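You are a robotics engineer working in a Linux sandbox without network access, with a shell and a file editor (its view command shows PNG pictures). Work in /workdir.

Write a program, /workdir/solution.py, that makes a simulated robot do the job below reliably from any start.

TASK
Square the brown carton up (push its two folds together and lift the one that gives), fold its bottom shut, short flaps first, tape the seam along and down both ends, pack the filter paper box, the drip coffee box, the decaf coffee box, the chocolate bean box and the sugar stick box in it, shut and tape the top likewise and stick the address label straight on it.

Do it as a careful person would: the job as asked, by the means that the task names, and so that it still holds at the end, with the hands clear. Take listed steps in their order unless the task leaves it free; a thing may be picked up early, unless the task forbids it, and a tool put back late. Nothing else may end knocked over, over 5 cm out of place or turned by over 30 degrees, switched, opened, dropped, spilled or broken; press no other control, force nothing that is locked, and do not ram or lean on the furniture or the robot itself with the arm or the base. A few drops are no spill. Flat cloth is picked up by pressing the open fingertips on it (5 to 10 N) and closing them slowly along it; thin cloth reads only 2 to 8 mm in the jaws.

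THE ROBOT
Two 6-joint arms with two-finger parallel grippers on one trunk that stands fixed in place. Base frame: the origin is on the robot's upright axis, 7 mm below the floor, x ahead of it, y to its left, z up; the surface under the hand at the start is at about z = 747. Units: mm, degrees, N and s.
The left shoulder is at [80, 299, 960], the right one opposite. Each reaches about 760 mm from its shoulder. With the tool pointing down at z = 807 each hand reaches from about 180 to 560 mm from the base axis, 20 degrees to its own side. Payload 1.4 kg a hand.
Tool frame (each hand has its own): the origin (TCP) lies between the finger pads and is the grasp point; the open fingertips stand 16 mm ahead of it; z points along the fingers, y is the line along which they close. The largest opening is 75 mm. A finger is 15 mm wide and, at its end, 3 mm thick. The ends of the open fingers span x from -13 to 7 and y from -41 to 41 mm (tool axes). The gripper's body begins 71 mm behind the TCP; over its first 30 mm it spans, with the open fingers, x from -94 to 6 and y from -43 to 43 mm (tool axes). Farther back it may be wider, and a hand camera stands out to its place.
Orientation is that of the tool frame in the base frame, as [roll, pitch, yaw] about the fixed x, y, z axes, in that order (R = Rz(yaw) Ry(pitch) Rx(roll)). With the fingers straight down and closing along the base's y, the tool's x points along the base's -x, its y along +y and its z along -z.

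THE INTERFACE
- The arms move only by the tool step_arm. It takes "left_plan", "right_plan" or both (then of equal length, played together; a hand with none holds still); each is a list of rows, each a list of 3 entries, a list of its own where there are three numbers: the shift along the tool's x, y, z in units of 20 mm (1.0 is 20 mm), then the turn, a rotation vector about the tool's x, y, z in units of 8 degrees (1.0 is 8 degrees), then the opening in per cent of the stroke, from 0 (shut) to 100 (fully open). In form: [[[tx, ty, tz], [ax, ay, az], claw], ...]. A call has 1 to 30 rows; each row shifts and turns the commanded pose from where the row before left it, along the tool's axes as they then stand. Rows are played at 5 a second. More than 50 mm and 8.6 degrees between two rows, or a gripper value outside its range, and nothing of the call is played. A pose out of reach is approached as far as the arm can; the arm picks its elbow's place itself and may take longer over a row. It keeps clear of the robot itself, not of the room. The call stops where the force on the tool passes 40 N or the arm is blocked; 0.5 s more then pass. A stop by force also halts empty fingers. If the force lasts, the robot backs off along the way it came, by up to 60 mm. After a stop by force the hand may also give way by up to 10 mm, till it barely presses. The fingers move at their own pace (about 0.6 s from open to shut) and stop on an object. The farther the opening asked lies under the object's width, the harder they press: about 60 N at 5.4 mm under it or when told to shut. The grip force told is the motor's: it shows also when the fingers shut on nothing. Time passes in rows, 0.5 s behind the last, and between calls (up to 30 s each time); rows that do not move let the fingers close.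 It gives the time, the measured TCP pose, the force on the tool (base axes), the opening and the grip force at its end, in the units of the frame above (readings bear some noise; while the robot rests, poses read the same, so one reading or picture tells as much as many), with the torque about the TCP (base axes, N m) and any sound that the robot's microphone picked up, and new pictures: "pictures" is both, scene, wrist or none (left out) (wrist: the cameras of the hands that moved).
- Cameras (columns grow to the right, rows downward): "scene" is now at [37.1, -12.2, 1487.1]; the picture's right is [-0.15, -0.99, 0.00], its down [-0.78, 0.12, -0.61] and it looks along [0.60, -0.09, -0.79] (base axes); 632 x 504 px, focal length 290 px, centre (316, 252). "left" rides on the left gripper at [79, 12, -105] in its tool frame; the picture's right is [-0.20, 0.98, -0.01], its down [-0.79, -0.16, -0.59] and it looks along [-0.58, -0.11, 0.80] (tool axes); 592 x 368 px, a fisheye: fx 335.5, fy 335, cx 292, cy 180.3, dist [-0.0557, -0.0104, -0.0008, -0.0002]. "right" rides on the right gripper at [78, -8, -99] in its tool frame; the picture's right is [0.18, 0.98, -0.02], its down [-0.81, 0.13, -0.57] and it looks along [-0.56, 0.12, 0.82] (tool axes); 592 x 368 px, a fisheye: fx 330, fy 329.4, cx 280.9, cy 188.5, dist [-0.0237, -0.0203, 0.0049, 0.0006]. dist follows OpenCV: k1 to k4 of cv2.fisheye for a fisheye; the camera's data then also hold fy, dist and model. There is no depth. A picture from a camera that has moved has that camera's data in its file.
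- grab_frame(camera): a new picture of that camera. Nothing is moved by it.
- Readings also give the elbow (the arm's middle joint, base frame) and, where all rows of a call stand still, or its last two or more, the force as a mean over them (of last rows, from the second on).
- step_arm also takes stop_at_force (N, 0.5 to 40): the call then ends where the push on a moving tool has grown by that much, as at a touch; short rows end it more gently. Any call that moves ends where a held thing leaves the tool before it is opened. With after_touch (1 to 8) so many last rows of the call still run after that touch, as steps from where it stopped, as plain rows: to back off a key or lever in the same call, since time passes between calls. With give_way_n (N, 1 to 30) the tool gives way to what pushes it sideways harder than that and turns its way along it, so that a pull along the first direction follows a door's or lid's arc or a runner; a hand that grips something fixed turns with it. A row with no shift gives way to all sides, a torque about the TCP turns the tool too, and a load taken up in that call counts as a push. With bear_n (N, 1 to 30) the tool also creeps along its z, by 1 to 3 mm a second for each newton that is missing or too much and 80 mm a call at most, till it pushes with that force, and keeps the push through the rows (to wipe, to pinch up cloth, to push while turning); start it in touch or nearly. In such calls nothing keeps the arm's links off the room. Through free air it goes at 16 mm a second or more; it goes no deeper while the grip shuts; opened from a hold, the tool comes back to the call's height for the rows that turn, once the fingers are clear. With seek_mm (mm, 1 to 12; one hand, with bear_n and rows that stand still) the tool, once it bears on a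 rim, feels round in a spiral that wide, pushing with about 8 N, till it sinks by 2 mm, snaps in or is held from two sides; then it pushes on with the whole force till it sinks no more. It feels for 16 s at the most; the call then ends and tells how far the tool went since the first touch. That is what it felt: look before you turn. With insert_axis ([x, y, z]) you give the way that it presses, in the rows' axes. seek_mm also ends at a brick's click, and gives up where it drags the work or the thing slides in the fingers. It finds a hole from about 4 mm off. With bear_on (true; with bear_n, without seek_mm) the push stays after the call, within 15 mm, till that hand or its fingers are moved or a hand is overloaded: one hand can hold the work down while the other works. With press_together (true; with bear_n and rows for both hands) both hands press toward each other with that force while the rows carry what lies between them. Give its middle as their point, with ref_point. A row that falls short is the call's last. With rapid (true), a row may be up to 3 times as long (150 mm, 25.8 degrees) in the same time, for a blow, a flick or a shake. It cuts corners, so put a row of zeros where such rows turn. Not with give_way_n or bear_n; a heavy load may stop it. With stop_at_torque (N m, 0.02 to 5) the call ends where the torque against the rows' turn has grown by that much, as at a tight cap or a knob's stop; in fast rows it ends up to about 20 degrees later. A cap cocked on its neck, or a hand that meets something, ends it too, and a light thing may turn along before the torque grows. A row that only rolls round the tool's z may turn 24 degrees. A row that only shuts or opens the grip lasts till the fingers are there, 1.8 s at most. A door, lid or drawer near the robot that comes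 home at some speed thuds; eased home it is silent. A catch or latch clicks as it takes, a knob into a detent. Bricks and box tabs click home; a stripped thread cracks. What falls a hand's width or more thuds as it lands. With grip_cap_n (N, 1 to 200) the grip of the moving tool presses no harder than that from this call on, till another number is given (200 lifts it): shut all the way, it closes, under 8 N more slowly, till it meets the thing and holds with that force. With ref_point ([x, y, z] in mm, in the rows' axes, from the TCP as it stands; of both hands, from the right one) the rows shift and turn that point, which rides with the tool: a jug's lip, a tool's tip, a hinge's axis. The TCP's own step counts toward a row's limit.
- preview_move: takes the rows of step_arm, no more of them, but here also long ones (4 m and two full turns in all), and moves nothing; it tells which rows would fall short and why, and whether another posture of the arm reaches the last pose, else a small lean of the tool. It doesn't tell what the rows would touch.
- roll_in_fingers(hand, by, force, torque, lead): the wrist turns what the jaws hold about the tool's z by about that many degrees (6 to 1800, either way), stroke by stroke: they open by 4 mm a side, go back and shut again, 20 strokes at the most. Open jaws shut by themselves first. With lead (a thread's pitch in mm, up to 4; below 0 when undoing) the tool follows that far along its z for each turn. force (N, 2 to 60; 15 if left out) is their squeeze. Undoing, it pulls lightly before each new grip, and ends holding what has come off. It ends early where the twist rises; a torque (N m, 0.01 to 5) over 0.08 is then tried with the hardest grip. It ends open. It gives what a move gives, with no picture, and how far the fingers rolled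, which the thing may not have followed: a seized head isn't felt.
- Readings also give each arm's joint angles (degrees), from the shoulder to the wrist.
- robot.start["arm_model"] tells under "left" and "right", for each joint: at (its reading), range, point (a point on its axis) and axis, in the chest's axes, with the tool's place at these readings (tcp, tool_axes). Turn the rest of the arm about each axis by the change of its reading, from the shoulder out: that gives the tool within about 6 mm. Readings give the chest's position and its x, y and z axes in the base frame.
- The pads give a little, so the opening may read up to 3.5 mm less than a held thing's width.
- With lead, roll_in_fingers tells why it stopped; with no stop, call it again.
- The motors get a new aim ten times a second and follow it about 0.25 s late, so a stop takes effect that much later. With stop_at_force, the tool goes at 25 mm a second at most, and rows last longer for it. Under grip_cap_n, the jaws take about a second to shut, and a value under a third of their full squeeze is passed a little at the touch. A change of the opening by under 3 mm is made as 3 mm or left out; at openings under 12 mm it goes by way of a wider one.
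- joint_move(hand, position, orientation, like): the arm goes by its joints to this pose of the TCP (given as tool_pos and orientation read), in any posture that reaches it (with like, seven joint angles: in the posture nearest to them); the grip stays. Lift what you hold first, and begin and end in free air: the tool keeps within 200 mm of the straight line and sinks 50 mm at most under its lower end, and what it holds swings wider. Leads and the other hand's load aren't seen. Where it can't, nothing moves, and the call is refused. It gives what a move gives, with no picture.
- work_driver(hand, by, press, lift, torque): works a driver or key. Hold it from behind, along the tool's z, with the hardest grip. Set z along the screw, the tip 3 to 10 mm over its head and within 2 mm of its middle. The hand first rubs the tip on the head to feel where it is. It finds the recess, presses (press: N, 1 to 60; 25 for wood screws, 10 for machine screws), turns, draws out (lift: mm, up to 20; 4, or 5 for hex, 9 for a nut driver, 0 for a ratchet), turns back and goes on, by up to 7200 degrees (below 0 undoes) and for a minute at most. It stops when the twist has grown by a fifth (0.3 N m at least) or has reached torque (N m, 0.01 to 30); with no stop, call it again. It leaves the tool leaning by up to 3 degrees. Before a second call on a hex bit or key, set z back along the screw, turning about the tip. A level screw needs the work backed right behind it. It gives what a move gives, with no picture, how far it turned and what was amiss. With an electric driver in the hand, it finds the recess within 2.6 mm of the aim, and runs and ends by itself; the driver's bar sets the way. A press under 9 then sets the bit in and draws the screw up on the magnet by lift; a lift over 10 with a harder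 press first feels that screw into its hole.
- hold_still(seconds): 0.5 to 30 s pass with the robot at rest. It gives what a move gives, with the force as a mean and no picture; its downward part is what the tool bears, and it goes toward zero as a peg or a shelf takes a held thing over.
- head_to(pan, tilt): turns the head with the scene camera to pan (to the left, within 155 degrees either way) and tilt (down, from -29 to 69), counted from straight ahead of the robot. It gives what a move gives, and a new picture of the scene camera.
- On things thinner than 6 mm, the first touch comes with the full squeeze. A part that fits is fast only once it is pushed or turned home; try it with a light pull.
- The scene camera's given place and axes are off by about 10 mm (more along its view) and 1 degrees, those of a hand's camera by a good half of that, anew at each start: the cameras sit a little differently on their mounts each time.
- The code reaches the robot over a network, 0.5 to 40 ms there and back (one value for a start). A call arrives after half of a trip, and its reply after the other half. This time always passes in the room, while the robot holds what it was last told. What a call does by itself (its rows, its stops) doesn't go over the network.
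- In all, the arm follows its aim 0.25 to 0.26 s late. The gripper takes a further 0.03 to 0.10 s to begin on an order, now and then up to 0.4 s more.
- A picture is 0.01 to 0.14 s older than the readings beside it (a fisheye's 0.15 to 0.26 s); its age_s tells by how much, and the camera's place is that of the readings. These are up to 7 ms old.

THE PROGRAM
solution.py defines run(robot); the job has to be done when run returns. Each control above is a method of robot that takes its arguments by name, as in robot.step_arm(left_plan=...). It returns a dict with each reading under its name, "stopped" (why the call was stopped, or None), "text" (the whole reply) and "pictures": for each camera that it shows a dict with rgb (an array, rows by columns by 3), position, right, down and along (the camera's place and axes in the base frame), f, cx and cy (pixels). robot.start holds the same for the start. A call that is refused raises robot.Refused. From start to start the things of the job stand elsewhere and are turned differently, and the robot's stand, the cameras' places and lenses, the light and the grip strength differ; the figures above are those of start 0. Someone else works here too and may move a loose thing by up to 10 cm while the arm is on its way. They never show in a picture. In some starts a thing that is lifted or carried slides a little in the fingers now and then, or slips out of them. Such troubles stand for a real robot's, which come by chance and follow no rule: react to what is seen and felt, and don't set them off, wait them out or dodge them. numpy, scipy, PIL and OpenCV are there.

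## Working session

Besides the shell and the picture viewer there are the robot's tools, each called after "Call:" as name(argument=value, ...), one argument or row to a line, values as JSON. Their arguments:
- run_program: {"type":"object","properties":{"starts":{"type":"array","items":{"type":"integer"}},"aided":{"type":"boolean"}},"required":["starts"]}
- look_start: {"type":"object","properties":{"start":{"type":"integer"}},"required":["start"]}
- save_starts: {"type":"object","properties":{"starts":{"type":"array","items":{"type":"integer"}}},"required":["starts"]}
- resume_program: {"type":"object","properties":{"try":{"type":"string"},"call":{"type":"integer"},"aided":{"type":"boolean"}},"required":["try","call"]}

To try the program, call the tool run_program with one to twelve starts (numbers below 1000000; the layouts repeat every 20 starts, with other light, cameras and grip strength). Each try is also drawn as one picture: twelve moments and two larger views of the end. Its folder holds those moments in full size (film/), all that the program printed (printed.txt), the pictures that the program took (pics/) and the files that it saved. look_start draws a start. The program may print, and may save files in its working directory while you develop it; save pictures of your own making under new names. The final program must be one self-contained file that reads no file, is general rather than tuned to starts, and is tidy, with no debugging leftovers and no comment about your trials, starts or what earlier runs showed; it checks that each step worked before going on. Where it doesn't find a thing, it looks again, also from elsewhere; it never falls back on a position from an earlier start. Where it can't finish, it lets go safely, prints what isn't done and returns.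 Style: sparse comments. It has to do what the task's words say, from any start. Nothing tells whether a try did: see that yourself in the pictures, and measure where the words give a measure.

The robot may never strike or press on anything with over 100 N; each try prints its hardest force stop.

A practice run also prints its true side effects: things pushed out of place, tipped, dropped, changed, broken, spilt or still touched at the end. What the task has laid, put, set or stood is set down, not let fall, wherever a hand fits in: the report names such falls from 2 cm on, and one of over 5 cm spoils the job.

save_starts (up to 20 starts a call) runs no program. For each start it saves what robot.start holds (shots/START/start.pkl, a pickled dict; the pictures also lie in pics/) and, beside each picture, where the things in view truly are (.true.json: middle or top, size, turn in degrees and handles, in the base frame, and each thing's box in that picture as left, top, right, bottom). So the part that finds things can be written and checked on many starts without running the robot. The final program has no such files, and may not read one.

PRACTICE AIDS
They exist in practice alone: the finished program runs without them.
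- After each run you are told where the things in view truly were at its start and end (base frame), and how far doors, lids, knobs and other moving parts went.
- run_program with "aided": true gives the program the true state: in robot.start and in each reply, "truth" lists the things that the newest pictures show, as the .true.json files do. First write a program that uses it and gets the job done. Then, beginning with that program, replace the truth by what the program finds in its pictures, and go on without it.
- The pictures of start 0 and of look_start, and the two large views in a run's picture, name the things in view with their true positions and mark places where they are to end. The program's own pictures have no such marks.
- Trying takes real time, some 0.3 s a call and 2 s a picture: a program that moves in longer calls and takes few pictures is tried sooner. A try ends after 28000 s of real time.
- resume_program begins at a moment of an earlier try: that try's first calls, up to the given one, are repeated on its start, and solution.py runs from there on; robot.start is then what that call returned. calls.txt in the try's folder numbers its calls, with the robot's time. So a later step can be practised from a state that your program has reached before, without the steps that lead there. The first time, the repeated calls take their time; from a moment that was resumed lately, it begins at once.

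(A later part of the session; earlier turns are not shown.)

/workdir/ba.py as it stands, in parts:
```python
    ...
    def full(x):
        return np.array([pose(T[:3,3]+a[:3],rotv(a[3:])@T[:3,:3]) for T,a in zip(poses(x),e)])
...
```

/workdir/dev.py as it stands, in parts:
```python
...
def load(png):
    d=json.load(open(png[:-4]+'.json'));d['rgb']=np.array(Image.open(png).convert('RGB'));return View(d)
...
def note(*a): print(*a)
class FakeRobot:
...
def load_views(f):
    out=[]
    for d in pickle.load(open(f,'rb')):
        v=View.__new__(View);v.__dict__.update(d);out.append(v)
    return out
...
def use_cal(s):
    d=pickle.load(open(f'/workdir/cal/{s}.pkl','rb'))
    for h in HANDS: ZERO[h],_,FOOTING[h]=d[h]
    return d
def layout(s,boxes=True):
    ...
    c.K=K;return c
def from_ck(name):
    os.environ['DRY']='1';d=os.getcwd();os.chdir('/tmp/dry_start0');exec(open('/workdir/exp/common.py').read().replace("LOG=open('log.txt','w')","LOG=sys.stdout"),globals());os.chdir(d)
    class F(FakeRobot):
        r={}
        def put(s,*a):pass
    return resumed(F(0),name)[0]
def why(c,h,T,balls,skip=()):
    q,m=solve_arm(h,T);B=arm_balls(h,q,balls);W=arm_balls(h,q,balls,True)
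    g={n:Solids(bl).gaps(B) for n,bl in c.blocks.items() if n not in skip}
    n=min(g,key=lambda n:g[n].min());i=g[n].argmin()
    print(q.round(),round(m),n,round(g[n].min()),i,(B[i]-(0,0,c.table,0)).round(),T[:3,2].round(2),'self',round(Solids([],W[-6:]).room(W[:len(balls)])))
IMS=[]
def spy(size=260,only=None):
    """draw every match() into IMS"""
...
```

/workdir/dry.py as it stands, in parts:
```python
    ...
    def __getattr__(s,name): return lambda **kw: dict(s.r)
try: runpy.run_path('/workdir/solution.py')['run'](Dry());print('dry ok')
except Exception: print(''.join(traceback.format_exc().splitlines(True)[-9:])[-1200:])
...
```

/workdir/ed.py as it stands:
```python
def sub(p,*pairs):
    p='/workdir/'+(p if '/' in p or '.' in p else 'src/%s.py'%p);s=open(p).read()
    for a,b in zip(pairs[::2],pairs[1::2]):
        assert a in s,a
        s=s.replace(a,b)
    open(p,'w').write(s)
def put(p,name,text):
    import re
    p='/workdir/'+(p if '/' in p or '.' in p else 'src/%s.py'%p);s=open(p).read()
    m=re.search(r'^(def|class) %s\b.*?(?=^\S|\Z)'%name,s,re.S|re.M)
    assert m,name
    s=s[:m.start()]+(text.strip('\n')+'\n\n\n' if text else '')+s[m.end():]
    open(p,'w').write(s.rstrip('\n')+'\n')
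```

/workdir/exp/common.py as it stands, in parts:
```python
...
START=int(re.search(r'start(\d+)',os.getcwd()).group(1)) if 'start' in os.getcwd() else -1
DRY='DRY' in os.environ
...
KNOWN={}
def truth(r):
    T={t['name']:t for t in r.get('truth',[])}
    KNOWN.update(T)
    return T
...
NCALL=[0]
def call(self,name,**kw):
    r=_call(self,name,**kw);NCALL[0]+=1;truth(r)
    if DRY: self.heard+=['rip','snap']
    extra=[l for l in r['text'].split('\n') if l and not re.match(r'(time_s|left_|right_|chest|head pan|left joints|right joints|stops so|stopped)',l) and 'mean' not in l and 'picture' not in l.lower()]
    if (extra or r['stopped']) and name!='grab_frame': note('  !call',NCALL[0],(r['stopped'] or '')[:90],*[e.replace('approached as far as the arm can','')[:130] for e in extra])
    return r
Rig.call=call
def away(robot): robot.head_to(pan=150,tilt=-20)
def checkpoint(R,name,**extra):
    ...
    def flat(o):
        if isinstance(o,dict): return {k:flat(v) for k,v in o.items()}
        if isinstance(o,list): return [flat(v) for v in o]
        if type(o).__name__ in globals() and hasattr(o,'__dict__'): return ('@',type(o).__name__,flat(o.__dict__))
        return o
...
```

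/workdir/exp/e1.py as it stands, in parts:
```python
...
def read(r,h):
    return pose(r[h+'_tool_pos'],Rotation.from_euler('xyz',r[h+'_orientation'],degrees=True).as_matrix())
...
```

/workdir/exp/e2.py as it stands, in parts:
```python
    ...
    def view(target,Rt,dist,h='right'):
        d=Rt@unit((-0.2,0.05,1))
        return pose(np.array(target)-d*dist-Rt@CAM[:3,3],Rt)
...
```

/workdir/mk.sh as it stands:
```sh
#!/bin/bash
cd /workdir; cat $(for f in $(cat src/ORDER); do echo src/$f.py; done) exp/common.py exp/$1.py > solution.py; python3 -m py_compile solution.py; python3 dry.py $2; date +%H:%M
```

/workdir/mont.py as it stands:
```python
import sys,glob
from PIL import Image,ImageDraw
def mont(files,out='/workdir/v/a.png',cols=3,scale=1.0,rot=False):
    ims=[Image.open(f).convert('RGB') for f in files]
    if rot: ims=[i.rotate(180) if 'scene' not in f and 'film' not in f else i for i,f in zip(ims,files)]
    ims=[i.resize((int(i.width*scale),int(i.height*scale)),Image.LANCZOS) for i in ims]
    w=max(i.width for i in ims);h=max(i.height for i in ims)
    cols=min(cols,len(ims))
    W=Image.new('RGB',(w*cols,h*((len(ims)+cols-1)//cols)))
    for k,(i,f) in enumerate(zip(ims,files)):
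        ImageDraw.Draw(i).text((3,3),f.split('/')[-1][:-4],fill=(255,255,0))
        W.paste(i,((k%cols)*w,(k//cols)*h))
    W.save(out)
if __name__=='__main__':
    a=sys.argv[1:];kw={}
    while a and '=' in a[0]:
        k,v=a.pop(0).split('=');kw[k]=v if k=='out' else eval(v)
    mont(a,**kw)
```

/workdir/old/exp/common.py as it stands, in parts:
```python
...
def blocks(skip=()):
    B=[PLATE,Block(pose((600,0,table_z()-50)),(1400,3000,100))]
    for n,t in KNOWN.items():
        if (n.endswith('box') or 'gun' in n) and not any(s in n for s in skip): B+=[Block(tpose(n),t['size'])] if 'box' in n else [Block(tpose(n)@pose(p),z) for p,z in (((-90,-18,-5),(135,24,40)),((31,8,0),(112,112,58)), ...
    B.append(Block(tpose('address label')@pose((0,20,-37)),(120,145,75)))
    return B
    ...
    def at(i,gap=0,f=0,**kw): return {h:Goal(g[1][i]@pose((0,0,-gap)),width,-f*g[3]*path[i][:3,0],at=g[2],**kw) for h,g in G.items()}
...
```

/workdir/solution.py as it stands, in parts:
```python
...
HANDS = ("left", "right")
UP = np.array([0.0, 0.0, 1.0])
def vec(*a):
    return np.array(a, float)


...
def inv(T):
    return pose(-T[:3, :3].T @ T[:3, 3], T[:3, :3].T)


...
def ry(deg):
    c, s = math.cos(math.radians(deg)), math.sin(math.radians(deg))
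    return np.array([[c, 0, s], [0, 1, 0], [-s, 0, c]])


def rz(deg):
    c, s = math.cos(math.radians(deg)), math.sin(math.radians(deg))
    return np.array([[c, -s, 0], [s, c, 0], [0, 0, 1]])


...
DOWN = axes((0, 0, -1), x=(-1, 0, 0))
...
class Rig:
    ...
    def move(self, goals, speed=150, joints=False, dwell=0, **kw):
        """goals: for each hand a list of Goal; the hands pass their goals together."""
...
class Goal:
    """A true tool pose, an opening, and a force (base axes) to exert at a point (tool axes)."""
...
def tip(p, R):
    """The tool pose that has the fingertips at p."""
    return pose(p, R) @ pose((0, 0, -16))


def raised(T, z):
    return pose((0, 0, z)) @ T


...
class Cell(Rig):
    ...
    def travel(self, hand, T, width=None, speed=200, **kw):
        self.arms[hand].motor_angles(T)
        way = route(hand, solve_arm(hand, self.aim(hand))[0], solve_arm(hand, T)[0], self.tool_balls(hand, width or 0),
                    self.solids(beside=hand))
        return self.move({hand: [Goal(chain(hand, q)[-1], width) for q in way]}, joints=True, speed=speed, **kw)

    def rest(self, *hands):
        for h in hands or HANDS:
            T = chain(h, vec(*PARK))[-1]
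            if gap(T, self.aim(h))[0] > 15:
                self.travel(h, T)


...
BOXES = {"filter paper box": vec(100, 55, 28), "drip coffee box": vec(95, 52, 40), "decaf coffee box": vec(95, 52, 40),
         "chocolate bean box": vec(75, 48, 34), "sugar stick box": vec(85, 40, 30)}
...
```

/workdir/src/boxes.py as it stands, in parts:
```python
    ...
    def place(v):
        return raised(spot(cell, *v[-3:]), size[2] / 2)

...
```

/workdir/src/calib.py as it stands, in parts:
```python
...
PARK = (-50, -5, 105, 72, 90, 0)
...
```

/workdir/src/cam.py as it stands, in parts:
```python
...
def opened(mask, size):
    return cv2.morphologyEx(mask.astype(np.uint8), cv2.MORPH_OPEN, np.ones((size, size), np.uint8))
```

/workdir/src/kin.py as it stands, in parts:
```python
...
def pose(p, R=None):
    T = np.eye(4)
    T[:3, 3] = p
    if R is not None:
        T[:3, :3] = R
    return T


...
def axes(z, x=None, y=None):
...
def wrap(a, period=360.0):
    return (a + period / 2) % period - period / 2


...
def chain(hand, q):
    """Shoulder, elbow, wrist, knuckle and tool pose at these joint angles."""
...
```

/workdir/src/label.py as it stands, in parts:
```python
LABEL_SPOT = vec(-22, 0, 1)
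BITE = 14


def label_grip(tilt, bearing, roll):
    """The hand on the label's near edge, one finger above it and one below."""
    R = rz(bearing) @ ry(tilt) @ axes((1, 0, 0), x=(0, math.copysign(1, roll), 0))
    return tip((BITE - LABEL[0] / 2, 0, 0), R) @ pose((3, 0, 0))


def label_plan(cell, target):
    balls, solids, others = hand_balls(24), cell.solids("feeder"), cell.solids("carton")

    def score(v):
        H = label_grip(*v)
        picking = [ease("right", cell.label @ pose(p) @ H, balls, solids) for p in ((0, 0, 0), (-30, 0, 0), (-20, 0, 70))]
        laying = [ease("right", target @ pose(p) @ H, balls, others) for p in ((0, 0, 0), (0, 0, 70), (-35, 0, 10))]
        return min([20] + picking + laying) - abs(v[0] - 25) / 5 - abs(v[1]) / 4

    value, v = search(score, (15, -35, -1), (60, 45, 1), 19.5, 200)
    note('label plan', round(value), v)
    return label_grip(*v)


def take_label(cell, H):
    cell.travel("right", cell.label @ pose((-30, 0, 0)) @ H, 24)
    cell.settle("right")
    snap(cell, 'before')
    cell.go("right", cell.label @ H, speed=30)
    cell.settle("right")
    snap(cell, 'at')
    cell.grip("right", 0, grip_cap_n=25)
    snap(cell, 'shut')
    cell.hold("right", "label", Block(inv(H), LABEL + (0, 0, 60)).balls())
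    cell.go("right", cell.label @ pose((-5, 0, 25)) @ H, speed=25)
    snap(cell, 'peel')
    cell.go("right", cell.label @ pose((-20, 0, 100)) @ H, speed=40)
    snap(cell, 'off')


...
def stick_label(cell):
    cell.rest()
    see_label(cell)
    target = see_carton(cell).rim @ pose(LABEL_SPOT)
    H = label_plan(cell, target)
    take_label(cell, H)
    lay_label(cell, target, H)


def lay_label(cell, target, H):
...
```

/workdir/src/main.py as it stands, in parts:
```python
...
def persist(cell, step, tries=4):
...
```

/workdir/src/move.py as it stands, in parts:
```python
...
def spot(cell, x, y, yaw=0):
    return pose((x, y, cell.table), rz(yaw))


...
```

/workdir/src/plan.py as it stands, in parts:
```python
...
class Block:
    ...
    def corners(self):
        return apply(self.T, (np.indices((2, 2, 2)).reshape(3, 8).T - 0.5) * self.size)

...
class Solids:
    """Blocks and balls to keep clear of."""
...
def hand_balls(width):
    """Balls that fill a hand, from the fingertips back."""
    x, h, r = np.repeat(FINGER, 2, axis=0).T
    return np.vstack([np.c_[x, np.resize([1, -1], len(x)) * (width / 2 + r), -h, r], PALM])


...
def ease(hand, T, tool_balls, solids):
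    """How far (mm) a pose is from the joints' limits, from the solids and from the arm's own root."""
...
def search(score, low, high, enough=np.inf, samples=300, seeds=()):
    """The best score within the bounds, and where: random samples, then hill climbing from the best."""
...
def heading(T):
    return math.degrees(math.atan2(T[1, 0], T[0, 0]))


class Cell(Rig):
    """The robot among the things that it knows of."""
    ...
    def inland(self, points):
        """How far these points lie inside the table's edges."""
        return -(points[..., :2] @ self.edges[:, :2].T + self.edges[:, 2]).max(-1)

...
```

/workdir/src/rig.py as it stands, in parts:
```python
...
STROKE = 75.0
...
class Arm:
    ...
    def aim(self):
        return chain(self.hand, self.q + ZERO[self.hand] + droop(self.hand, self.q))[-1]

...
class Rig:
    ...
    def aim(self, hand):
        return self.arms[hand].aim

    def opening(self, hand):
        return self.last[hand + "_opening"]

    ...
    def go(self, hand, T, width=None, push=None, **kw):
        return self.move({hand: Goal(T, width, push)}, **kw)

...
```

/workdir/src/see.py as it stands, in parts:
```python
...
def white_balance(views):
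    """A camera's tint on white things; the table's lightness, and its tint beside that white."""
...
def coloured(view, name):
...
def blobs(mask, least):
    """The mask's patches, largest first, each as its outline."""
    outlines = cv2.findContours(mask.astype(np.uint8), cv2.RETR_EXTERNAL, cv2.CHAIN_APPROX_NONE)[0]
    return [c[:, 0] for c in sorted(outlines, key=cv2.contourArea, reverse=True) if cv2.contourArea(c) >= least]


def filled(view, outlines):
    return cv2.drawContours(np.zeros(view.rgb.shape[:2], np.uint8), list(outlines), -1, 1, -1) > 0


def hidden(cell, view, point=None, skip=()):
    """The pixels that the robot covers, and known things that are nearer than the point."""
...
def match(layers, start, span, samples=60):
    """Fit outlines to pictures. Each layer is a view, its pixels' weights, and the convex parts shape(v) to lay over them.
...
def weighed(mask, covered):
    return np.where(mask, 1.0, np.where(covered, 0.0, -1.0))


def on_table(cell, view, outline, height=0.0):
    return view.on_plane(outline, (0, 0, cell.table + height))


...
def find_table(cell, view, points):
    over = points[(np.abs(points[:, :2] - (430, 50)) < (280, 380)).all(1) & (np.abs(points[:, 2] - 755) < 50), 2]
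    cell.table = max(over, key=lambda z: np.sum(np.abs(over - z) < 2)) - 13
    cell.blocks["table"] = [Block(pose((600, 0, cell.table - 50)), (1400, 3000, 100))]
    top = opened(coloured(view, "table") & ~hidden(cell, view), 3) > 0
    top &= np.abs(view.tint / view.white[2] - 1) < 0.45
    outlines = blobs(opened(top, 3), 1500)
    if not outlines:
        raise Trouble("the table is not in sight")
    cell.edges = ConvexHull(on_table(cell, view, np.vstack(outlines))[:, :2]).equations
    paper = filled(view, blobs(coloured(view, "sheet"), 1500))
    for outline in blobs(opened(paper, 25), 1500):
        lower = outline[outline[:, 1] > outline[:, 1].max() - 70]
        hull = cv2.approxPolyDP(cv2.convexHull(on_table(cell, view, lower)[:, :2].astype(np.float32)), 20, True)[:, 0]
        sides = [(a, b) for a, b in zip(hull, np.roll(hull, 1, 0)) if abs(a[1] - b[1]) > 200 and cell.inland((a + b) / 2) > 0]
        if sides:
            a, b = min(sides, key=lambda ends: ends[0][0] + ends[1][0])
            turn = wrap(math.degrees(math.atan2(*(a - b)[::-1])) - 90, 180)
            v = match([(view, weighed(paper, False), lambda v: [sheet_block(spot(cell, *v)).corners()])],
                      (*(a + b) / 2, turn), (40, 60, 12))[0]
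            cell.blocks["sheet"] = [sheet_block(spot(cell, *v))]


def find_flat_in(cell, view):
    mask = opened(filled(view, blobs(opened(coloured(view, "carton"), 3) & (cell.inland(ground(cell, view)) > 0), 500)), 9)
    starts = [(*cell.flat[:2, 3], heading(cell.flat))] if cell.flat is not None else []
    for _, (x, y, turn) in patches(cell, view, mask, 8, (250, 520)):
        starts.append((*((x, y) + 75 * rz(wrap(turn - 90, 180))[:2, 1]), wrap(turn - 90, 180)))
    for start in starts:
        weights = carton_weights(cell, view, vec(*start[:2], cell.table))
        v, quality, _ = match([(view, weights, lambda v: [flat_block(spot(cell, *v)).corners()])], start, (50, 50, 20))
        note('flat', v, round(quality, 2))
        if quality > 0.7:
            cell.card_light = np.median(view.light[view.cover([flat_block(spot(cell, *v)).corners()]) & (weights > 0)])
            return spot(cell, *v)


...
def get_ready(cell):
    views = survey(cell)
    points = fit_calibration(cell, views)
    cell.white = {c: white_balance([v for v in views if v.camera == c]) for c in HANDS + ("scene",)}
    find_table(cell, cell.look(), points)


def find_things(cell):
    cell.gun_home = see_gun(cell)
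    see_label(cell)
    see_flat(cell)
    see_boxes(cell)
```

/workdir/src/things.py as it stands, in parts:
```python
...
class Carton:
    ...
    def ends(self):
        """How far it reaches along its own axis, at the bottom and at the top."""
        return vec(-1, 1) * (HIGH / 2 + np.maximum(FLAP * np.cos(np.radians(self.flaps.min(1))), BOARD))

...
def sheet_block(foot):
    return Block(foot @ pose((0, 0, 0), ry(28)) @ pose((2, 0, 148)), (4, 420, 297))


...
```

```bash
cd /workdir && df -h . | tail -1 && cp exp/common.py old/common_062.py && python3 - <<'E'
s=open('exp/common.py').read()
s=s[:s.index('def away(robot)')]+'''def where(): return ' '.join('%s:%d'%(f.name,f.lineno) for f in traceback.extract_tb(sys.exc_info()[2])[1:5])
def away(robot): robot.head_to(pan=150,tilt=-20)
def flat_(o):
    if isinstance(o,dict): return {k:flat_(v) for k,v in o.items()}
    if isinstance(o,list): return [flat_(v) for v in o]
    if type(o).__name__ in ('Cell','Arm','Block','Carton','View'): return ('@',type(o).__name__,flat_({k:v for k,v in o.__dict__.items() if k not in('robot','last','rgb')}))
    return o
def back_(o):
    if isinstance(o,dict): return {k:back_(v) for k,v in o.items()}
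    if isinstance(o,list): return [back_(v) for v in o]
    if isinstance(o,tuple) and len(o)==3 and isinstance(o[0],str) and o[0]=='@':
        c=globals()[o[1]];x=c.__new__(c);x.__dict__.update(back_(o[2]));return x
    return o
def checkpoint(R,name,**extra):
    os.makedirs('ck',exist_ok=True)
    pickle.dump(dict(cal=(ZERO,FOOTING),cell=flat_(R),known=KNOWN,n=NCALL[0],start=START,extra=flat_(extra)),open('ck_%s.pkl'%name,'wb'))
def resumed(robot,path):
    d=pickle.load(open(path,'rb'));R=back_(d['cell']);R.robot=robot;R.last=robot.start
    KNOWN.update(d['known']);NCALL[0]=d['n'];ZERO.update(d['cal'][0]);FOOTING.update(d['cal'][1])
    if DRY:
        for h in HANDS:
            T=inv(FOOTING[h])@R.arms[h].sent;robot.put(h,T[:3,3],Rotation.from_matrix(T[:3,:3]));robot.r[h+'_opening']=R.arms[h].width
        R.last=dict(robot.r)
    return R,back_(d['extra'])
def tpose(n):
    t=KNOWN[n];return pose(t['centre'],rz(t['yaw']))
def bstate(R,name,F,h='left'):
    if DRY: return
    seen=name in truth(R.call('grab_frame',camera=h));t=KNOWN[name];D=inv(F)@tpose(name);note('   ',name[:5],D[:3,3].round(),round(wrap(heading(D),180)),'tilt',t['tilt'],'' if seen else 'UNSEEN')
def snap(R,tag):
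    if DRY: return
    R.look('right');R.look();t=KNOWN['address label'];note(tag,NCALL[0],(R.at('right')[:3,3]-R.aim('right')[:3,3]).round(),np.round(R.last['right_force']),round(R.opening('right'),1),{k:v for k,v in t.items() if k not in('name','box','size')})
def cached_ready(R):
    d=pickle.load(open('/workdir/cal/%d.pkl'%(START%20),'rb'));R.head=d['head']
    for h in HANDS: ZERO[h],R.arms[h].mount,FOOTING[h]=d[h];R.arms[h].sent=FOOTING[h]@R.arms[h].sent
    for h in HANDS: R.go(h, chain(h, vec(*PARK))[-1], STROKE, joints=True, speed=200)
    R.__dict__.update(back_(pickle.load(open('/workdir/cal/%d_seen.pkl'%(START%20),'rb'))))
if DRY:
    Rig.at=lambda s,h:s.aim(h)
    Rig.joints=lambda s,h:s.arms[h].q
    Rig.opening=lambda s,h:s.arms[h].width or (getattr(s,'dry_width',22) if s.holding[h] in BOXES or sys._getframe(1).f_code.co_name=='take_box' else 22 if s.holding[h] or sys._getframe(1).f_code.co_name=='grip_gun' else 3)
    if 'KEEP' not in os.environ:
        Rig.look=lambda *a,**k:None
        find_gun_in=lambda c,v,*a:c.gun_home
        find_label_in=lambda c,v,*a:c.label
        find_flat_in=lambda c,v:c.flat
        find_carton_in=lambda c,v,*a:c.carton
        find_box_in=lambda c,v,n:c.blocks[n][0]
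        see_held_gun=lambda R,h:R.at(h)@inv(R.gun_grip)
else:
    _look=Rig.look
    def look(R,*a,**k):
        v=_look(R,*a,**k)
        if R.white: checkpoint(R,'v%d'%NCALL[0],view=v,png=cv2.imencode('.png',v.rgb)[1])
        return v
    Rig.look=look
    _see_carton=see_carton
    def see_carton(R):
        P0=R.carton.place;c=_see_carton(R);D=inv(P0)@c.place;s=''
        if 'brown carton' in KNOWN:
            t=KNOWN['brown carton'];yaw=wrap(t['yaw']+90,180)
            p=np.array(t['centre'])-rz(yaw)@ry(90*c.turns+90)@vec(77,3,0);s='err %s %d tilt %g'%((c.place[:2,3]-p[:2]).round(),round(heading(c.place)-yaw),t['tilt'])
        note('carton@%d'%NCALL[0],c.turns,c.place[:2,3].round(),round(heading(c.place)),'off',D[:2,3].round(),round(heading(D)),'shear',round(c.shear),c.flaps[c.turns//2].round(),s)
        return c
def run_steps(R,first=0,last=99,cached=False):
    for i,(name,step) in enumerate(STEPS):
        if first<=i<=last:
            note('STEP',i,name,'call',NCALL[0],'t',round(R.last['time_s']),time.strftime('%H:%M'),'cpu',round(time.process_time()));checkpoint(R,'s%d'%i)
            if not persist(R,cached_ready if i==0 and (cached or DRY) else step,1 if DRY else TRIES): note('GAVE UP');break
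    else: note('STEP',min(last+1,len(STEPS)),'END call',NCALL[0]);checkpoint(R,'s%d'%min(last+1,len(STEPS)))
TRIES=3
'''
s=s.replace("    os.makedirs('ck',exist_ok=True)\n","")
open('exp/common.py','w').write(s)
d=open('dev.py').read()
a=d.index('def from_ck');b=d.index('def why')
d=d[:a]+'''def from_ck(name):
    """name like 063_start0/ck_s3 ; gives the cell (and .view if it is a picture)"""
    os.environ['DRY']=os.environ['KEEP']='1';d=os.getcwd();os.chdir('/tmp/dry_start0')
    if 'back_' not in globals(): exec(open('/workdir/exp/common.py').read().replace("LOG=open('log.txt','w')","LOG=sys.stdout"),globals())
    os.chdir(d)
    if not name: return
    class F(FakeRobot):
        r={}
        def put(s,*a):pass
    c,x=resumed(F(0),(name if name[0]=='/' else '/workdir/runs/'+name)+'.pkl')
    if 'view' in x: c.view=x['view'];c.view.rgb=cv2.imdecode(x['png'],1)
    return c
'''+d[b:]
open('dev.py','w').write(d)
E
cat > mkseen.py <<'E'
exec(open('/workdir/dev.py').read())
from_ck('');note=lambda *a:0
for s in range(20):
    d=use_cal(s);V=load_views(f'cal/{s}_fitted.pkl');t=layout(s)
    c=Cell(FakeRobot(s));c.white={k:white_balance([v for v in V if v.camera==k]) for k in HANDS+('scene',)}
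    for v in V: v.white=c.white[v.camera]
    v=V[-1];find_table(c,v,d['points']);glances=lambda c:V[::-1];c.rest=lambda:0
    find_things(c)
    pickle.dump(flat_({k:c.__dict__[k] for k in 'table edges blocks flat gun_home label white card_light'.split()}),open(f'cal/{s}_seen.pkl','wb'))
    print(s,(c.label[:3,3]-t.K['address label']['centre']).round(),' '.join('%.2f,%.2f/%d/%.2f,%.2f'%(w[0].real,w[0].imag,w[1],w[2].real,w[2].imag) for w in c.white.values()),'sheet' in c.blocks and c.blocks['sheet'][0].corners()[:,0].min().round())
E
python3 mkseen.py; cat > exp/full.py <<'E'
def run(robot):
    R=Cell(robot);truth(robot.start);run_steps(R)
E
time ./mk.sh full 0
```

```text
/dev/vda        252G  3.4G   78G   5% /
0 [-2. -2.  1.] -0.01,-0.15/85/-0.24,0.23 0.03,-0.16/104/-0.22,0.26 0.05,-0.19/72/-0.23,0.19 688.0
1 [-3. -4.  0.] 0.09,-0.12/93/-0.37,0.18 0.05,-0.09/91/-0.30,0.16 0.09,-0.13/83/-0.31,0.18 615.0
2 [-5. -6.  2.] 0.04,-0.11/114/-0.21,0.25 0.05,-0.20/128/-0.22,0.31 0.06,-0.12/101/-0.21,0.29 739.0
3 [-6. -7.  0.] -0.01,-0.20/88/-0.28,0.26 0.07,-0.17/85/-0.22,0.20 0.09,-0.19/76/-0.27,0.24 748.0
4 [-4. -1.  0.] 0.01,-0.18/85/-0.18,0.24 -0.01,-0.15/90/-0.22,0.23 -0.01,-0.10/76/-0.24,0.24 689.0
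5 [-2.  2.  1.] -0.00,-0.05/92/-0.19,0.28 0.01,-0.16/108/-0.17,0.27 0.09,-0.08/83/-0.18,0.27 729.0
6 [-3. -2. -0.] 0.02,-0.10/94/-0.24,0.14 -0.06,-0.08/105/-0.27,0.18 0.09,-0.05/88/-0.26,0.15 602.0
7 [-3. -3.  2.] 0.10,-0.09/103/-0.14,0.29 0.03,-0.19/99/-0.12,0.28 0.07,-0.15/86/-0.15,0.32 656.0
8 [-3. -4. -0.] 0.13,-0.25/98/-0.17,0.22 0.03,-0.13/103/-0.19,0.22 0.07,-0.18/93/-0.18,0.22 725.0
9 [-3. -2.  3.] -0.00,-0.20/75/-0.21,0.23 0.05,-0.12/71/-0.20,0.22 0.08,-0.19/65/-0.20,0.22 -1.0
10 [-1. -0.  0.] -0.02,-0.14/94/-0.18,0.28 0.13,-0.12/107/-0.17,0.30 0.09,-0.16/103/-0.15,0.29 573.0
11 [-3. -4.  3.] 0.09,-0.25/113/-0.22,0.24 0.12,-0.19/113/-0.19,0.28 0.08,-0.17/85/-0.22,0.25 733.0
12 [-2. -3.  1.] 0.02,-0.14/87/-0.17,0.33 0.06,-0.12/84/-0.15,0.31 0.14,-0.14/69/-0.19,0.32 575.0
13 [-3. -4.  0.] 0.10,-0.14/102/-0.24,0.24 -0.04,-0.14/104/-0.23,0.23 0.07,-0.13/87/-0.20,0.20 665.0
14 [-3. -1.  0.] 0.10,-0.22/92/-0.14,0.37 0.03,-0.26/94/-0.15,0.28 0.11,-0.18/83/-0.15,0.29 789.0
15 [-2. -1.  2.] -0.01,-0.19/83/-0.20,0.33 0.07,-0.17/95/-0.18,0.26 0.05,-0.12/81/-0.19,0.30 712.0
16 [-8. -8. -1.] 0.04,-0.10/90/-0.22,0.33 0.06,-0.04/67/-0.18,0.38 0.14,-0.11/72/-0.20,0.32 782.0
17 [-2. -2.  1.] 0.09,-0.08/98/-0.21,0.26 0.08,-0.13/99/-0.20,0.30 -0.01,-0.11/79/-0.20,0.29 648.0
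18 [-2. -2.  2.] 0.08,-0.16/94/-0.16,0.41 0.03,-0.15/93/-0.18,0.38 0.06,-0.16/71/-0.17,0.39 576.0
19 [ -1. -24.   1.] 0.10,-0.12/84/-0.21,0.20 0.00,-0.09/98/-0.23,0.24 0.11,-0.16/105/-0.22,0.25 739.0
flap -90.0 25 [12.  0. 55.]
flap 0 25 [-8. 15. 50.  0.]
flap 180 25 [75. 60.]
sole 20 [0. 0.]
flap 0 25 [-8. 15. 50.  0.]
flap 180 25 [75. 60.]
STEP 9 tape the top call 279 t 782 04:39 cpu 56
steady 46 95 [  7.  -34.7 -39.3  54.7  25.8   8.5]
50
STEP 10 stick the label on call 342 t 937 04:39 cpu 57
label plan 7 [50.6 33.4  0.5]
STEP 11 END call 359
STEP 11 END call 359
dry ok
04:39
real	0m57.736s
user	0m57.784s
sys	0m0.073s
```

```bash
cd /workdir && python3 - <<'E'
from ed import *
s=open('src/see.py').read()
a=s.index('    paper = filled(');b=s.index('def find_flat_in')
s=s[:a]+'''

def find_sheet(cell, view):
    """The instruction sheet that stands on the table, to keep clear of it."""
    paper = opened(filled(view, blobs(coloured(view, "sheet") & ~hidden(cell, view), 1500)), 15)
    for outline in blobs(paper, 1500):
        lower = outline[outline[:, 1] > outline[:, 1].max() - 70]
        hull = cv2.approxPolyDP(cv2.convexHull(on_table(cell, view, lower)[:, :2].astype(np.float32)), 20, True)[:, 0]
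        sides = [(a, b) for a, b in zip(hull, np.roll(hull, 1, 0)) if abs(a[1] - b[1]) > 200 and cell.inland((a + b) / 2) > 0]
        if sides:
            a, b = min(sides, key=lambda ends: ends[0][0] + ends[1][0])
            turn = wrap(math.degrees(math.atan2(*(a - b)[::-1])) - 90, 180)
            v, quality, _ = match([(view, weighed(paper, False), lambda v: [sheet_block(spot(cell, *v)).corners()])],
                                  (*(a + b) / 2, turn), (40, 60, 12))
            note('sheet', v, round(quality, 2))
            if quality > 0.7:
                cell.blocks.setdefault("sheet", []).append(sheet_block(spot(cell, *v)))


'''+s[b:]
s=s.replace('''    find_table(cell, cell.look(), points)
''','''    view = cell.look()
    find_table(cell, view, points)
    find_sheet(cell, view)
''')
open('src/see.py','w').write(s)
put('src/label.py','label_grip','''def label_grip(bend, skew, flip):
    """The hand on the label's near edge, one finger above it and one below; the edge is bent up as the hand slopes."""
    R = ry(bend) @ rz(skew) @ axes((1, 0, 0), x=(0, math.copysign(1, flip), 0))
    return pose((BITE - LABEL[0] / 2, -30 * math.sin(math.radians(skew)), 0), R) @ pose((0, 0, -9))
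''')
put('src/label.py','label_plan','''def label_plan(cell, target):
    balls, others = hand_balls(24), cell.solids("carton")
    solids = Solids(cell.solids("feeder").blocks + cell.blocks["feeder"][:1])

    def score(v):
        taking, laying = label_grip(v[0], *v[2:]), label_grip(v[1], *v[2:])
        room = [ease("right", cell.label @ pose(p) @ taking, balls[8:], solids) for p in ((0, 0, 0), (-30, 0, 0), (-20, 0, 70))]
        room += [ease("right", target @ pose(p) @ laying, balls, others) for p in ((0, 0, 0), (0, 0, 70), (-35, 0, 10))]
        return min([12] + room) - abs(v[0] - 20) / 10 - abs(v[1] - 28) / 5 - abs(v[2]) / 15

    value, v = search(score, (5, 20, -70, -1), (65, 50, 70, 1), 11.8, 200)
    note('label plan', round(value), v)
    return label_grip(v[0], *v[2:]), label_grip(v[1], *v[2:])
''')
sub('src/label.py','BITE = 14','BITE = 7','''    H = label_plan(cell, target)
    take_label(cell, H)
    lay_label(cell, target, H)''','''    taking, laying = label_plan(cell, target)
    take_label(cell, taking)
    lay_label(cell, target, laying)''','Block(inv(H), LABEL + (0, 0, 60)).balls()','np.array([[0, 0, 60, 60]])')
E
sed -i "s/find_table(c,v,d\['points'\]);glances=lambda c:V\[::-1\]/find_table(c,v,d['points']);find_sheet(c,v);glances=lambda c:V[::-1]/; s/^    print(s,.*/    print(s,[b.corners()[:,0].min().round() for b in c.blocks.get('sheet',[])],end=' ');note=print;c.carton=Carton(spot(c,*BENCH),3,[[90]*2]*2);[c.blocks.pop(n) for n in BOXES];label_plan(c,c.carton.rim@pose(LABEL_SPOT));note=lambda *a:0/" mkseen.py; python3 mkseen.py | sed 's/np.float64//'
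```

```text
0 [(691.0)] label plan 9 [20.1 26.4 41.3  0.1]
1 [(614.0)] label plan 9 [20.2 27.9 42.5  0.9]
2 [(738.0)] label plan 11 [30.3 28.1 -0.1 -1. ]
3 [(750.0)] label plan 12 [20.9 28.   1.4 -0.3]
4 [(689.0)] label plan 4 [56.2 23.2 27.6  0.5]
5 [(729.0)] label plan 11 [25.6 28.  -0.2 -0.1]
6 [(602.0)] label plan 8 [56.8 28.  -0.2 -0.9]
7 [(659.0)] label plan 10 [32.  28.2 -5.5 -0.3]
8 [(728.0)] label plan 9 [48.6 27.9 -1.9 -0.5]
9 [(671.0)] label plan 10 [20.  26.9 33.3  0.7]
10 [(573.0)] label plan 10 [20.1 27.  28.6  0.7]
11 [(733.0)] label plan 12 [23.1 27.9  0.1 -0.7]
12 [(577.0)] label plan 9 [22.4 28.  43.2  1. ]
13 [(665.0)] label plan 9 [19.9 24.1 34.1  0.8]
14 [(790.0)] label plan 11 [28.4 28.  -0.2 -0.4]
15 [(713.0)] label plan 10 [39.3 28.  -0.1 -0.5]
16 [(784.0)] label plan 12 [20.8 28.  -1.1 -0. ]
17 [(649.0)] label plan 11 [26.3 28.  -0.3 -0.2]
18 [(575.0)] label plan 9 [20.1 28.1 40.8  1. ]
19 [(738.0)] label plan 12 [24.6 28.   0.1 -0.8]
```

```bash
cd /workdir && sed -i "s#runpy.run_path('/workdir/solution.py')#runpy.run_path(os.environ.get('SOL','/workdir/solution.py'))#" dry.py && cat > dryall.sh <<'E'
#!/bin/bash
cd /workdir; cat $(for f in $(cat src/ORDER); do echo src/$f.py; done) exp/common.py exp/full.py > /tmp/full.py
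echo ${@:-$(seq 0 19)} | tr ' ' '\n' | OMP_NUM_THREADS=1 OPENBLAS_NUM_THREADS=1 SOL=/tmp/full.py xargs -P2 -I{} sh -c 'python3 dry.py $((1000+{})) > /tmp/dryout{}.txt 2>&1'
E
chmod +x dryall.sh; cat > exp/e43.py <<'E'
def run(robot):
    R=Cell(robot);truth(robot.start);cached_ready(R);find_things(R)
    for h,p in (('left',(330,330)),('right',(330,-180))):
        p=max(((x,y) for x in range(280,450,20) for y in range(p[1]-150,p[1]+150,20)),key=lambda q:min(R.solids('table').room(np.array([[*q,R.table+5,0]])),R.inland(vec(*q)),ease(h,tip((*q,R.table),DOWN),hand_balls(0),R.solids('table'))))
        T=tip((*p,R.table),DOWN);R.travel(h,raised(T,25),0)
        for f in (3,8,3):
            R.move({h:[T,Goal(T,push=-f*UP)]},speed=30,dwell=3);note('touch',h,p,f,round((R.at(h)-T)[2,3],1))
        R.go(h,raised(T,40));R.rest()
    target=spot(R,R.flat[0,3]+20,R.flat[1,3]-120)@pose((0,0,12))
    taking,laying=label_plan(R,target)
    checkpoint(R,'a');note('ck',NCALL[0])
    take_label(R,taking);lay_label(R,target,laying)
    away(robot)
E
./mk.sh e43 2; (./dryall.sh >/dev/null 2>&1 &)
```

```text
touch left (300, 460) 3 -0.0
touch left (300, 460) 8 -0.0
touch left (300, 460) 3 -0.0
touch right (320, -230) 3 -0.0
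touch right (320, -230) 8 -0.0
touch right (320, -230) 3 -0.0
label plan -5 [20.  27.9  0.2  0.2]
ck 14
ck 14
  File "/workdir/solution.py", line 2267, in lay_label
    cell.travel("left", dab(cell, target, 30, 30).T, 40)
    ~~~~~~~~~~~^^^^^^^^^^^^^^^^^^^^^^^^^^^^^^^^^^^^^^^^^
  File "/workdir/solution.py", line 815, in travel
    self.arms[hand].motor_angles(T)
    ~~~~~~~~~~~~~~~~~~~~~~~~~~~~^^^
  File "/workdir/solution.py", line 256, in motor_angles
    raise Trouble("the %s hand cannot reach %s" % (self.hand, T[:3, 3].round()))
<run_path>.Trouble: the left hand cannot reach [525. -60. 791.]

04:41
```

Call:
run_program(
  starts=[2,0],
  aided=true,
)

```text
start 2: the program crashed; ended at 73 s after 59 calls; force stops 0; side effects: none; picture: runs/065_start2/film.png
truly, at the start (base frame, mm): brown carton middle [474.0, 69.0, 732.0], turned -86.0 degrees; filter paper box middle [576.0, 374.0, 744.0], turned -96.0 degrees; brown carton inside top [429.0, 66.0, 809.0], turned -86.0 degrees; drip coffee box middle [398.0, 393.0, 750.0], turned 10.0 degrees; decaf coffee box middle [638.0, 207.0, 750.0], turned 67.0 degrees; chocolate bean box middle [309.0, 209.0, 747.0], turned 112.0 degrees; sugar stick box middle [455.0, 257.0, 745.0], turned 112.0 degrees; address label middle [472.0, -417.0, 805.0], turned -86.0 degrees; brown carton back bottom flap middle [394.0, -86.0, 741.0], turned to 0.0 degrees (shut 90.0, open 0.0); brown carton left bottom flap middle [387.0, 98.0, 739.0], turned to 0.0 degrees (shut 90.0, open 0.0); brown carton front bottom flap middle [385.0, 63.0, 732.0], turned to 0.0 degrees (shut 90.0, open 0.0); brown carton left wall middle [471.0, 104.0, 739.0], turned to 2.0 degrees (shut 90.0, open 0.0); brown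 carton back wall middle [483.0, -81.0, 741.0], turned to 178.0 degrees (shut 90.0, open 0.0); brown carton left top flap middle [556.0, 109.0, 739.0], turned to 0.0 degrees (shut 90.0, open 0.0); brown carton front top flap middle [562.0, 74.0, 732.0], turned to 0.0 degrees (shut 90.0, open 0.0); brown carton back top flap middle [571.0, -76.0, 741.0], turned to 0.0 degrees (shut 90.0, open 0.0)
truly, at the end (base frame, mm): brown carton middle [478.0, 58.0, 732.0], turned -85.0 degrees; filter paper box middle [576.0, 374.0, 744.0], turned -96.0 degrees; brown carton inside top [433.0, 54.0, 809.0], turned -85.0 degrees; drip coffee box middle [398.0, 393.0, 750.0], turned 10.0 degrees; decaf coffee box middle [643.0, 210.0, 750.0], turned 68.0 degrees; chocolate bean box middle [308.0, 210.0, 747.0], turned 113.0 degrees; sugar stick box middle [455.0, 257.0, 745.0], turned 112.0 degrees; address label middle [499.0, -66.0, 743.0], turned -90.0 degrees; label feeder middle [504.0, -415.0, 768.0], turned -86.0 degrees; slate coaster middle [390.0, 739.0, 734.0], turned -12.0 degrees
truly, parts that move: brown carton back bottom flap turns from 90 (shut) to 0 (open) degrees: 0 at the start, 0 to 0 on the way, 0 at the end; brown carton left bottom flap turns from 90 (shut) to 0 (open) degrees: 0 at the start, 0 to 0 on the way, 0 at the end; brown carton front bottom flap turns from 90 (shut) to 0 (open) degrees: 0 at the start, 0 to 0 on the way, 0 at the end; brown carton left wall turns from 90 (shut) to 0 (open) degrees: 2 at the start, 2 to 2 on the way, 2 at the end; brown carton back wall turns from 90 (shut) to 0 (open) degrees: 178 at the start, 178 to 178 on the way, 178 at the end; brown carton left top flap turns from 90 (shut) to 0 (open) degrees: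 0 at the start, 0 to 0 on the way, 0 at the end; brown carton front top flap turns from 90 (shut) to 0 (open) degrees: 0 at the start, 0 to 0 on the way, 0 at the end; brown carton back top flap turns from 90 (shut) to 0 (open) degrees: 0 at the start, 0 to 0 on the way, 0 at the end
Traceback (most recent call last):
  File "solution.py", line 2491, in run
    take_label(R,taking);lay_label(R,target,laying)
                         ~~~~~~~~~^^^^^^^^^^^^^^^^^
  File "solution.py", line 2267, in lay_label
    cell.travel("left", dab(cell, target, 30, 30).T, 40)
    ~~~~~~~~~~~^^^^^^^^^^^^^^^^^^^^^^^^^^^^^^^^^^^^^^^^^
  File "solution.py", line 815, in travel
    self.arms[hand].motor_angles(T)
    ~~~~~~~~~~~~~~~~~~~~~~~~~~~~^^^
  File "solution.py", line 256, in motor_angles
    raise Trouble("the %s hand cannot reach %s" % (self.hand, T[:3, 3].round()))
<run_path>.Trouble: the left hand cannot reach [525. -59. 791.]

start 0: the program crashed; ended at 39 s after 21 calls; force stops 0; side effects: none; picture: runs/065_start0/film.png
truly, at the start (base frame, mm): brown carton middle [436.0, 54.0, 748.0], turned -94.0 degrees; filter paper box middle [618.0, 102.0, 761.0], turned 123.0 degrees; brown carton inside top [392.0, 57.0, 825.0], turned -94.0 degrees; drip coffee box middle [556.0, 224.0, 767.0], turned -10.0 degrees; decaf coffee box middle [620.0, 367.0, 767.0], turned 90.0 degrees; chocolate bean box middle [439.0, 298.0, 764.0], turned 178.0 degrees; sugar stick box middle [324.0, 360.0, 762.0], turned 8.0 degrees; address label middle [374.0, -428.0, 822.0], turned -94.0 degrees; brown carton back bottom flap middle [338.0, -90.0, 758.0], turned to 0.0 degrees (shut 90.0, open 0.0); brown carton front bottom flap middle [348.0, 60.0, 748.0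], turned to 0.0 degrees (shut 90.0, open 0.0); brown carton back wall middle [427.0, -95.0, 758.0], turned to 178.0 degrees (shut 90.0, open 0.0); brown carton left bottom flap middle [354.0, 95.0, 755.0], turned to 0.0 degrees (shut 90.0, open 0.0); brown carton left wall middle [439.0, 89.0, 755.0], turned to 2.0 degrees (shut 90.0, open 0.0); brown carton back top flap middle [516.0, -101.0, 758.0], turned to 0.0 degrees (shut 90.0, open 0.0); brown carton front top flap middle [525.0, 49.0, 748.0], turned to 0.0 degrees (shut 90.0, open 0.0); brown carton left top flap middle [523.0, 84.0, 755.0], turned to 0.0 degrees (shut 90.0, open 0.0)
truly, at the end (base frame, mm): brown carton middle [436.0, 54.0, 748.0], turned -94.0 degrees; filter paper box middle [618.0, 102.0, 761.0], turned 123.0 degrees; brown carton inside top [392.0, 57.0, 825.0], turned -94.0 degrees; drip coffee box middle [556.0, 224.0, 767.0], turned -10.0 degrees; decaf coffee box middle [620.0, 367.0, 767.0], turned 90.0 degrees; chocolate bean box middle [439.0, 298.0, 764.0], turned 178.0 degrees; sugar stick box middle [324.0, 360.0, 762.0], turned 8.0 degrees; address label middle [374.0, -428.0, 822.0], turned -94.0 degrees; label feeder middle [407.0, -430.0, 784.0], turned -94.0 degrees; red tape gun middle [468.0, -283.0, 776.0], turned 6.0 degrees; brown carton right wall middle [425.0, -131.0, 751.0], turned to 2.0 degrees (shut 90.0, open 0.0); roast sample tin middle [350.0, -766.0, 778.0], turned -94.0 degrees; brown carton back bottom flap middle [338.0, -90.0, 758.0], turned to 0.0 degrees (shut 90.0, open 0.0); brown carton back wall middle [427.0, -95.0, 758.0], turned to 178.0 degrees (shut 90.0, open 0.0); brown carton right top flap middle [510.0, -136.0, 751.0], turned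 to -0.0 degrees (shut 90.0, open 0.0); riser knob middle [440.0, -768.0, 756.0], turned -94.0 degrees
truly, parts that move: brown carton back bottom flap turns from 90 (shut) to 0 (open) degrees: 0 at the start, 0 to 0 on the way, 0 at the end; brown carton front bottom flap turns from 90 (shut) to 0 (open) degrees: 0 at the start, 0 to 0 on the way, 0 at the end; brown carton back wall turns from 90 (shut) to 0 (open) degrees: 178 at the start, 178 to 178 on the way, 178 at the end; brown carton left bottom flap turns from 90 (shut) to 0 (open) degrees: 0 at the start, 0 to 0 on the way, 0 at the end; brown carton left wall turns from 90 (shut) to 0 (open) degrees: 2 at the start, 2 to 2 on the way, 2 at the end; brown carton back top flap turns from 90 (shut) to 0 (open) degrees: 0 at the start, 0 to 0 on the way, 0 at the end; brown carton front top flap turns from 90 (shut) to 0 (open) degrees: 0 at the start, 0 to 0 on the way, 0 at the end; brown carton left top flap turns from 90 (shut) to 0 (open) degrees: 0 at the start, 0 to 0 on the way, 0 at the end
Traceback (most recent call last):
  File "solution.py", line 2491, in run
    take_label(R,taking);lay_label(R,target,laying)
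    ~~~~~~~~~~^^^^^^^^^^
  File "solution.py", line 2226, in take_label
    cell.travel("right", cell.label @ pose((-30, 0, 0)) @ H, 24)
    ~~~~~~~~~~~^^^^^^^^^^^^^^^^^^^^^^^^^^^^^^^^^^^^^^^^^^^^^^^^^
  File "solution.py", line 818, in travel
    return self.move({hand: [Goal(chain(hand, q)[-1], width) for q in way]}, joints=True, speed=speed, **kw)
           ~~~~~~~~~^^^^^^^^^^^^^^^^^^^^^^^^^^^^^^^^^^^^^^^^^^^^^^^^^^^^^^^^^^^^^^^^^^^^^^^^^^^^^^^^^^^^^^^^
  File "solution.py", line 380, in move
    return self.play(paths, **kw)
           ~~~~~~~~~^^^^^^^^^^^^^
  File "solution.py", line 336, in play
    raise Trouble(reply["stopped"] or "an arm fell short of its goal")
<run_path>.Trouble: an arm fell short of its goal
```

```bash
cd /workdir && for s in 0 2; do grep -v -E "^   \(|^(sugar|choco|decaf|drip|filte)" runs/065_start$s/log.txt | cut -c1-200; done; ls runs/065_start2/pics/*right.png | wc -l; python3 mont.py cols=4 scale=0.66 $(ls runs/065_start2/pics/*right.png | tail -11)
```

```text
gun [ 391.6 -301.9 -185.2] 0.11
gun [ 470.7 -283.4    6.5] 0.99
label [ 371.3 -430.    -4. ] 1.0
flat [435.3  50.3  -3.6] 0.94
touch left (420, 460) 3 -0.5
touch left (420, 460) 8 -1.3
touch left (420, 460) 3 -0.4
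touch right (300, -250) 3 -0.4
touch right (300, -250) 8 -0.7
touch right (300, -250) 3 -0.4
label plan -5 [20.  30.4  4.6  0.4]
ck 19
  !call 20  right hand out of reach, : row 20 (row 20: the arm would meet the robot's body; short by 12.0 mm and 1.0 degrees)
gun [ 490.8 -273.3 -193.3] -0.05
gun [ 536.  -274.2   -4.2] 0.92
label [ 466.2 -422.8    3.5] 1.0
flat [472.1  61.6   4.2] 0.87
touch left (300, 460) 3 -0.4
touch left (300, 460) 8 -0.9
touch left (300, 460) 3 -0.3
touch right (320, -230) 3 -1.0
touch right (320, -230) 8 -1.4
touch right (320, -230) 3 -1.0
label plan -5 [20.  27.9  0.2  0.2]
ck 19
before 25 [ 1. -4.  2.] [-0.  0. -1.] 23.9 {'centre': [472.0, -417.0, 805.0], 'yaw': -86.0, 'tilt': 0, 'foot_top_z': [805.0, 806.0]}
at 28 [ 0. -1.  0.] [-0.  0.  1.] 23.9 {'centre': [472.0, -417.0, 805.0], 'yaw': -86.0, 'tilt': 0, 'foot_top_z': [805.0, 806.0]}
shut 31 [ 3. -2.  7.] [-2. -2.  3.] 0.2 {'centre': [472.0, -417.0, 811.0], 'yaw': -87.0, 'tilt': 0, 'foot_top_z': [805.0, 816.0]}
peel 34 [-2.  2. -0.] [ 1.  2. -2.] 0.2 {'centre': [461.0, -415.0, 819.0], 'yaw': -87.0, 'tilt': 16, 'foot_top_z': [805.0, 833.0]}
off 37 [-0. -1.  1.] [-0. -0. -2.] 0.2 {'centre': [444.0, -419.0, 885.0], 'yaw': -87.0, 'tilt': 29, 'foot_top_z': [861.0, 908.0]}
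over 43 [ 1.  0. -0.] [-1.  1.  0.] 0.2 {'centre': [487.0, -53.0, 816.0], 'yaw': -91.0, 'tilt': 37, 'foot_top_z': [787.0, 845.0]}
z60 46 [ 0. -2. -2.] [-0. -1.  1.] 0.2 {'centre': [505.0, -55.0, 774.0], 'yaw': -91.0, 'tilt': 38, 'foot_top_z': [745.0, 804.0]}
z30 49 [-3. -2. -4.] [1. 0. 0.] 0.2 {'centre': [497.0, -55.0, 758.0], 'yaw': -91.0, 'tilt': 16, 'foot_top_z': [743.0, 772.0]}
z4 52 [4. 2. 7.] [-2. -1.  3.] 0.2 {'centre': [499.0, -51.0, 750.0], 'yaw': -91.0, 'tilt': 1, 'foot_top_z': [742.0, 759.0]}
open 55 [4. 2. 6.] [-1. -1.  2.] 12.2 {'centre': [497.0, -52.0, 747.0], 'yaw': -91.0, 'tilt': 0, 'foot_top_z': [743.0, 751.0]}
away 58 [-1. -1. -0.] [-0.  0. -2.] 12.2 {'centre': [458.0, -61.0, 749.0], 'yaw': -99.0, 'tilt': 0, 'foot_top_z': [743.0, 754.0]}
12
```

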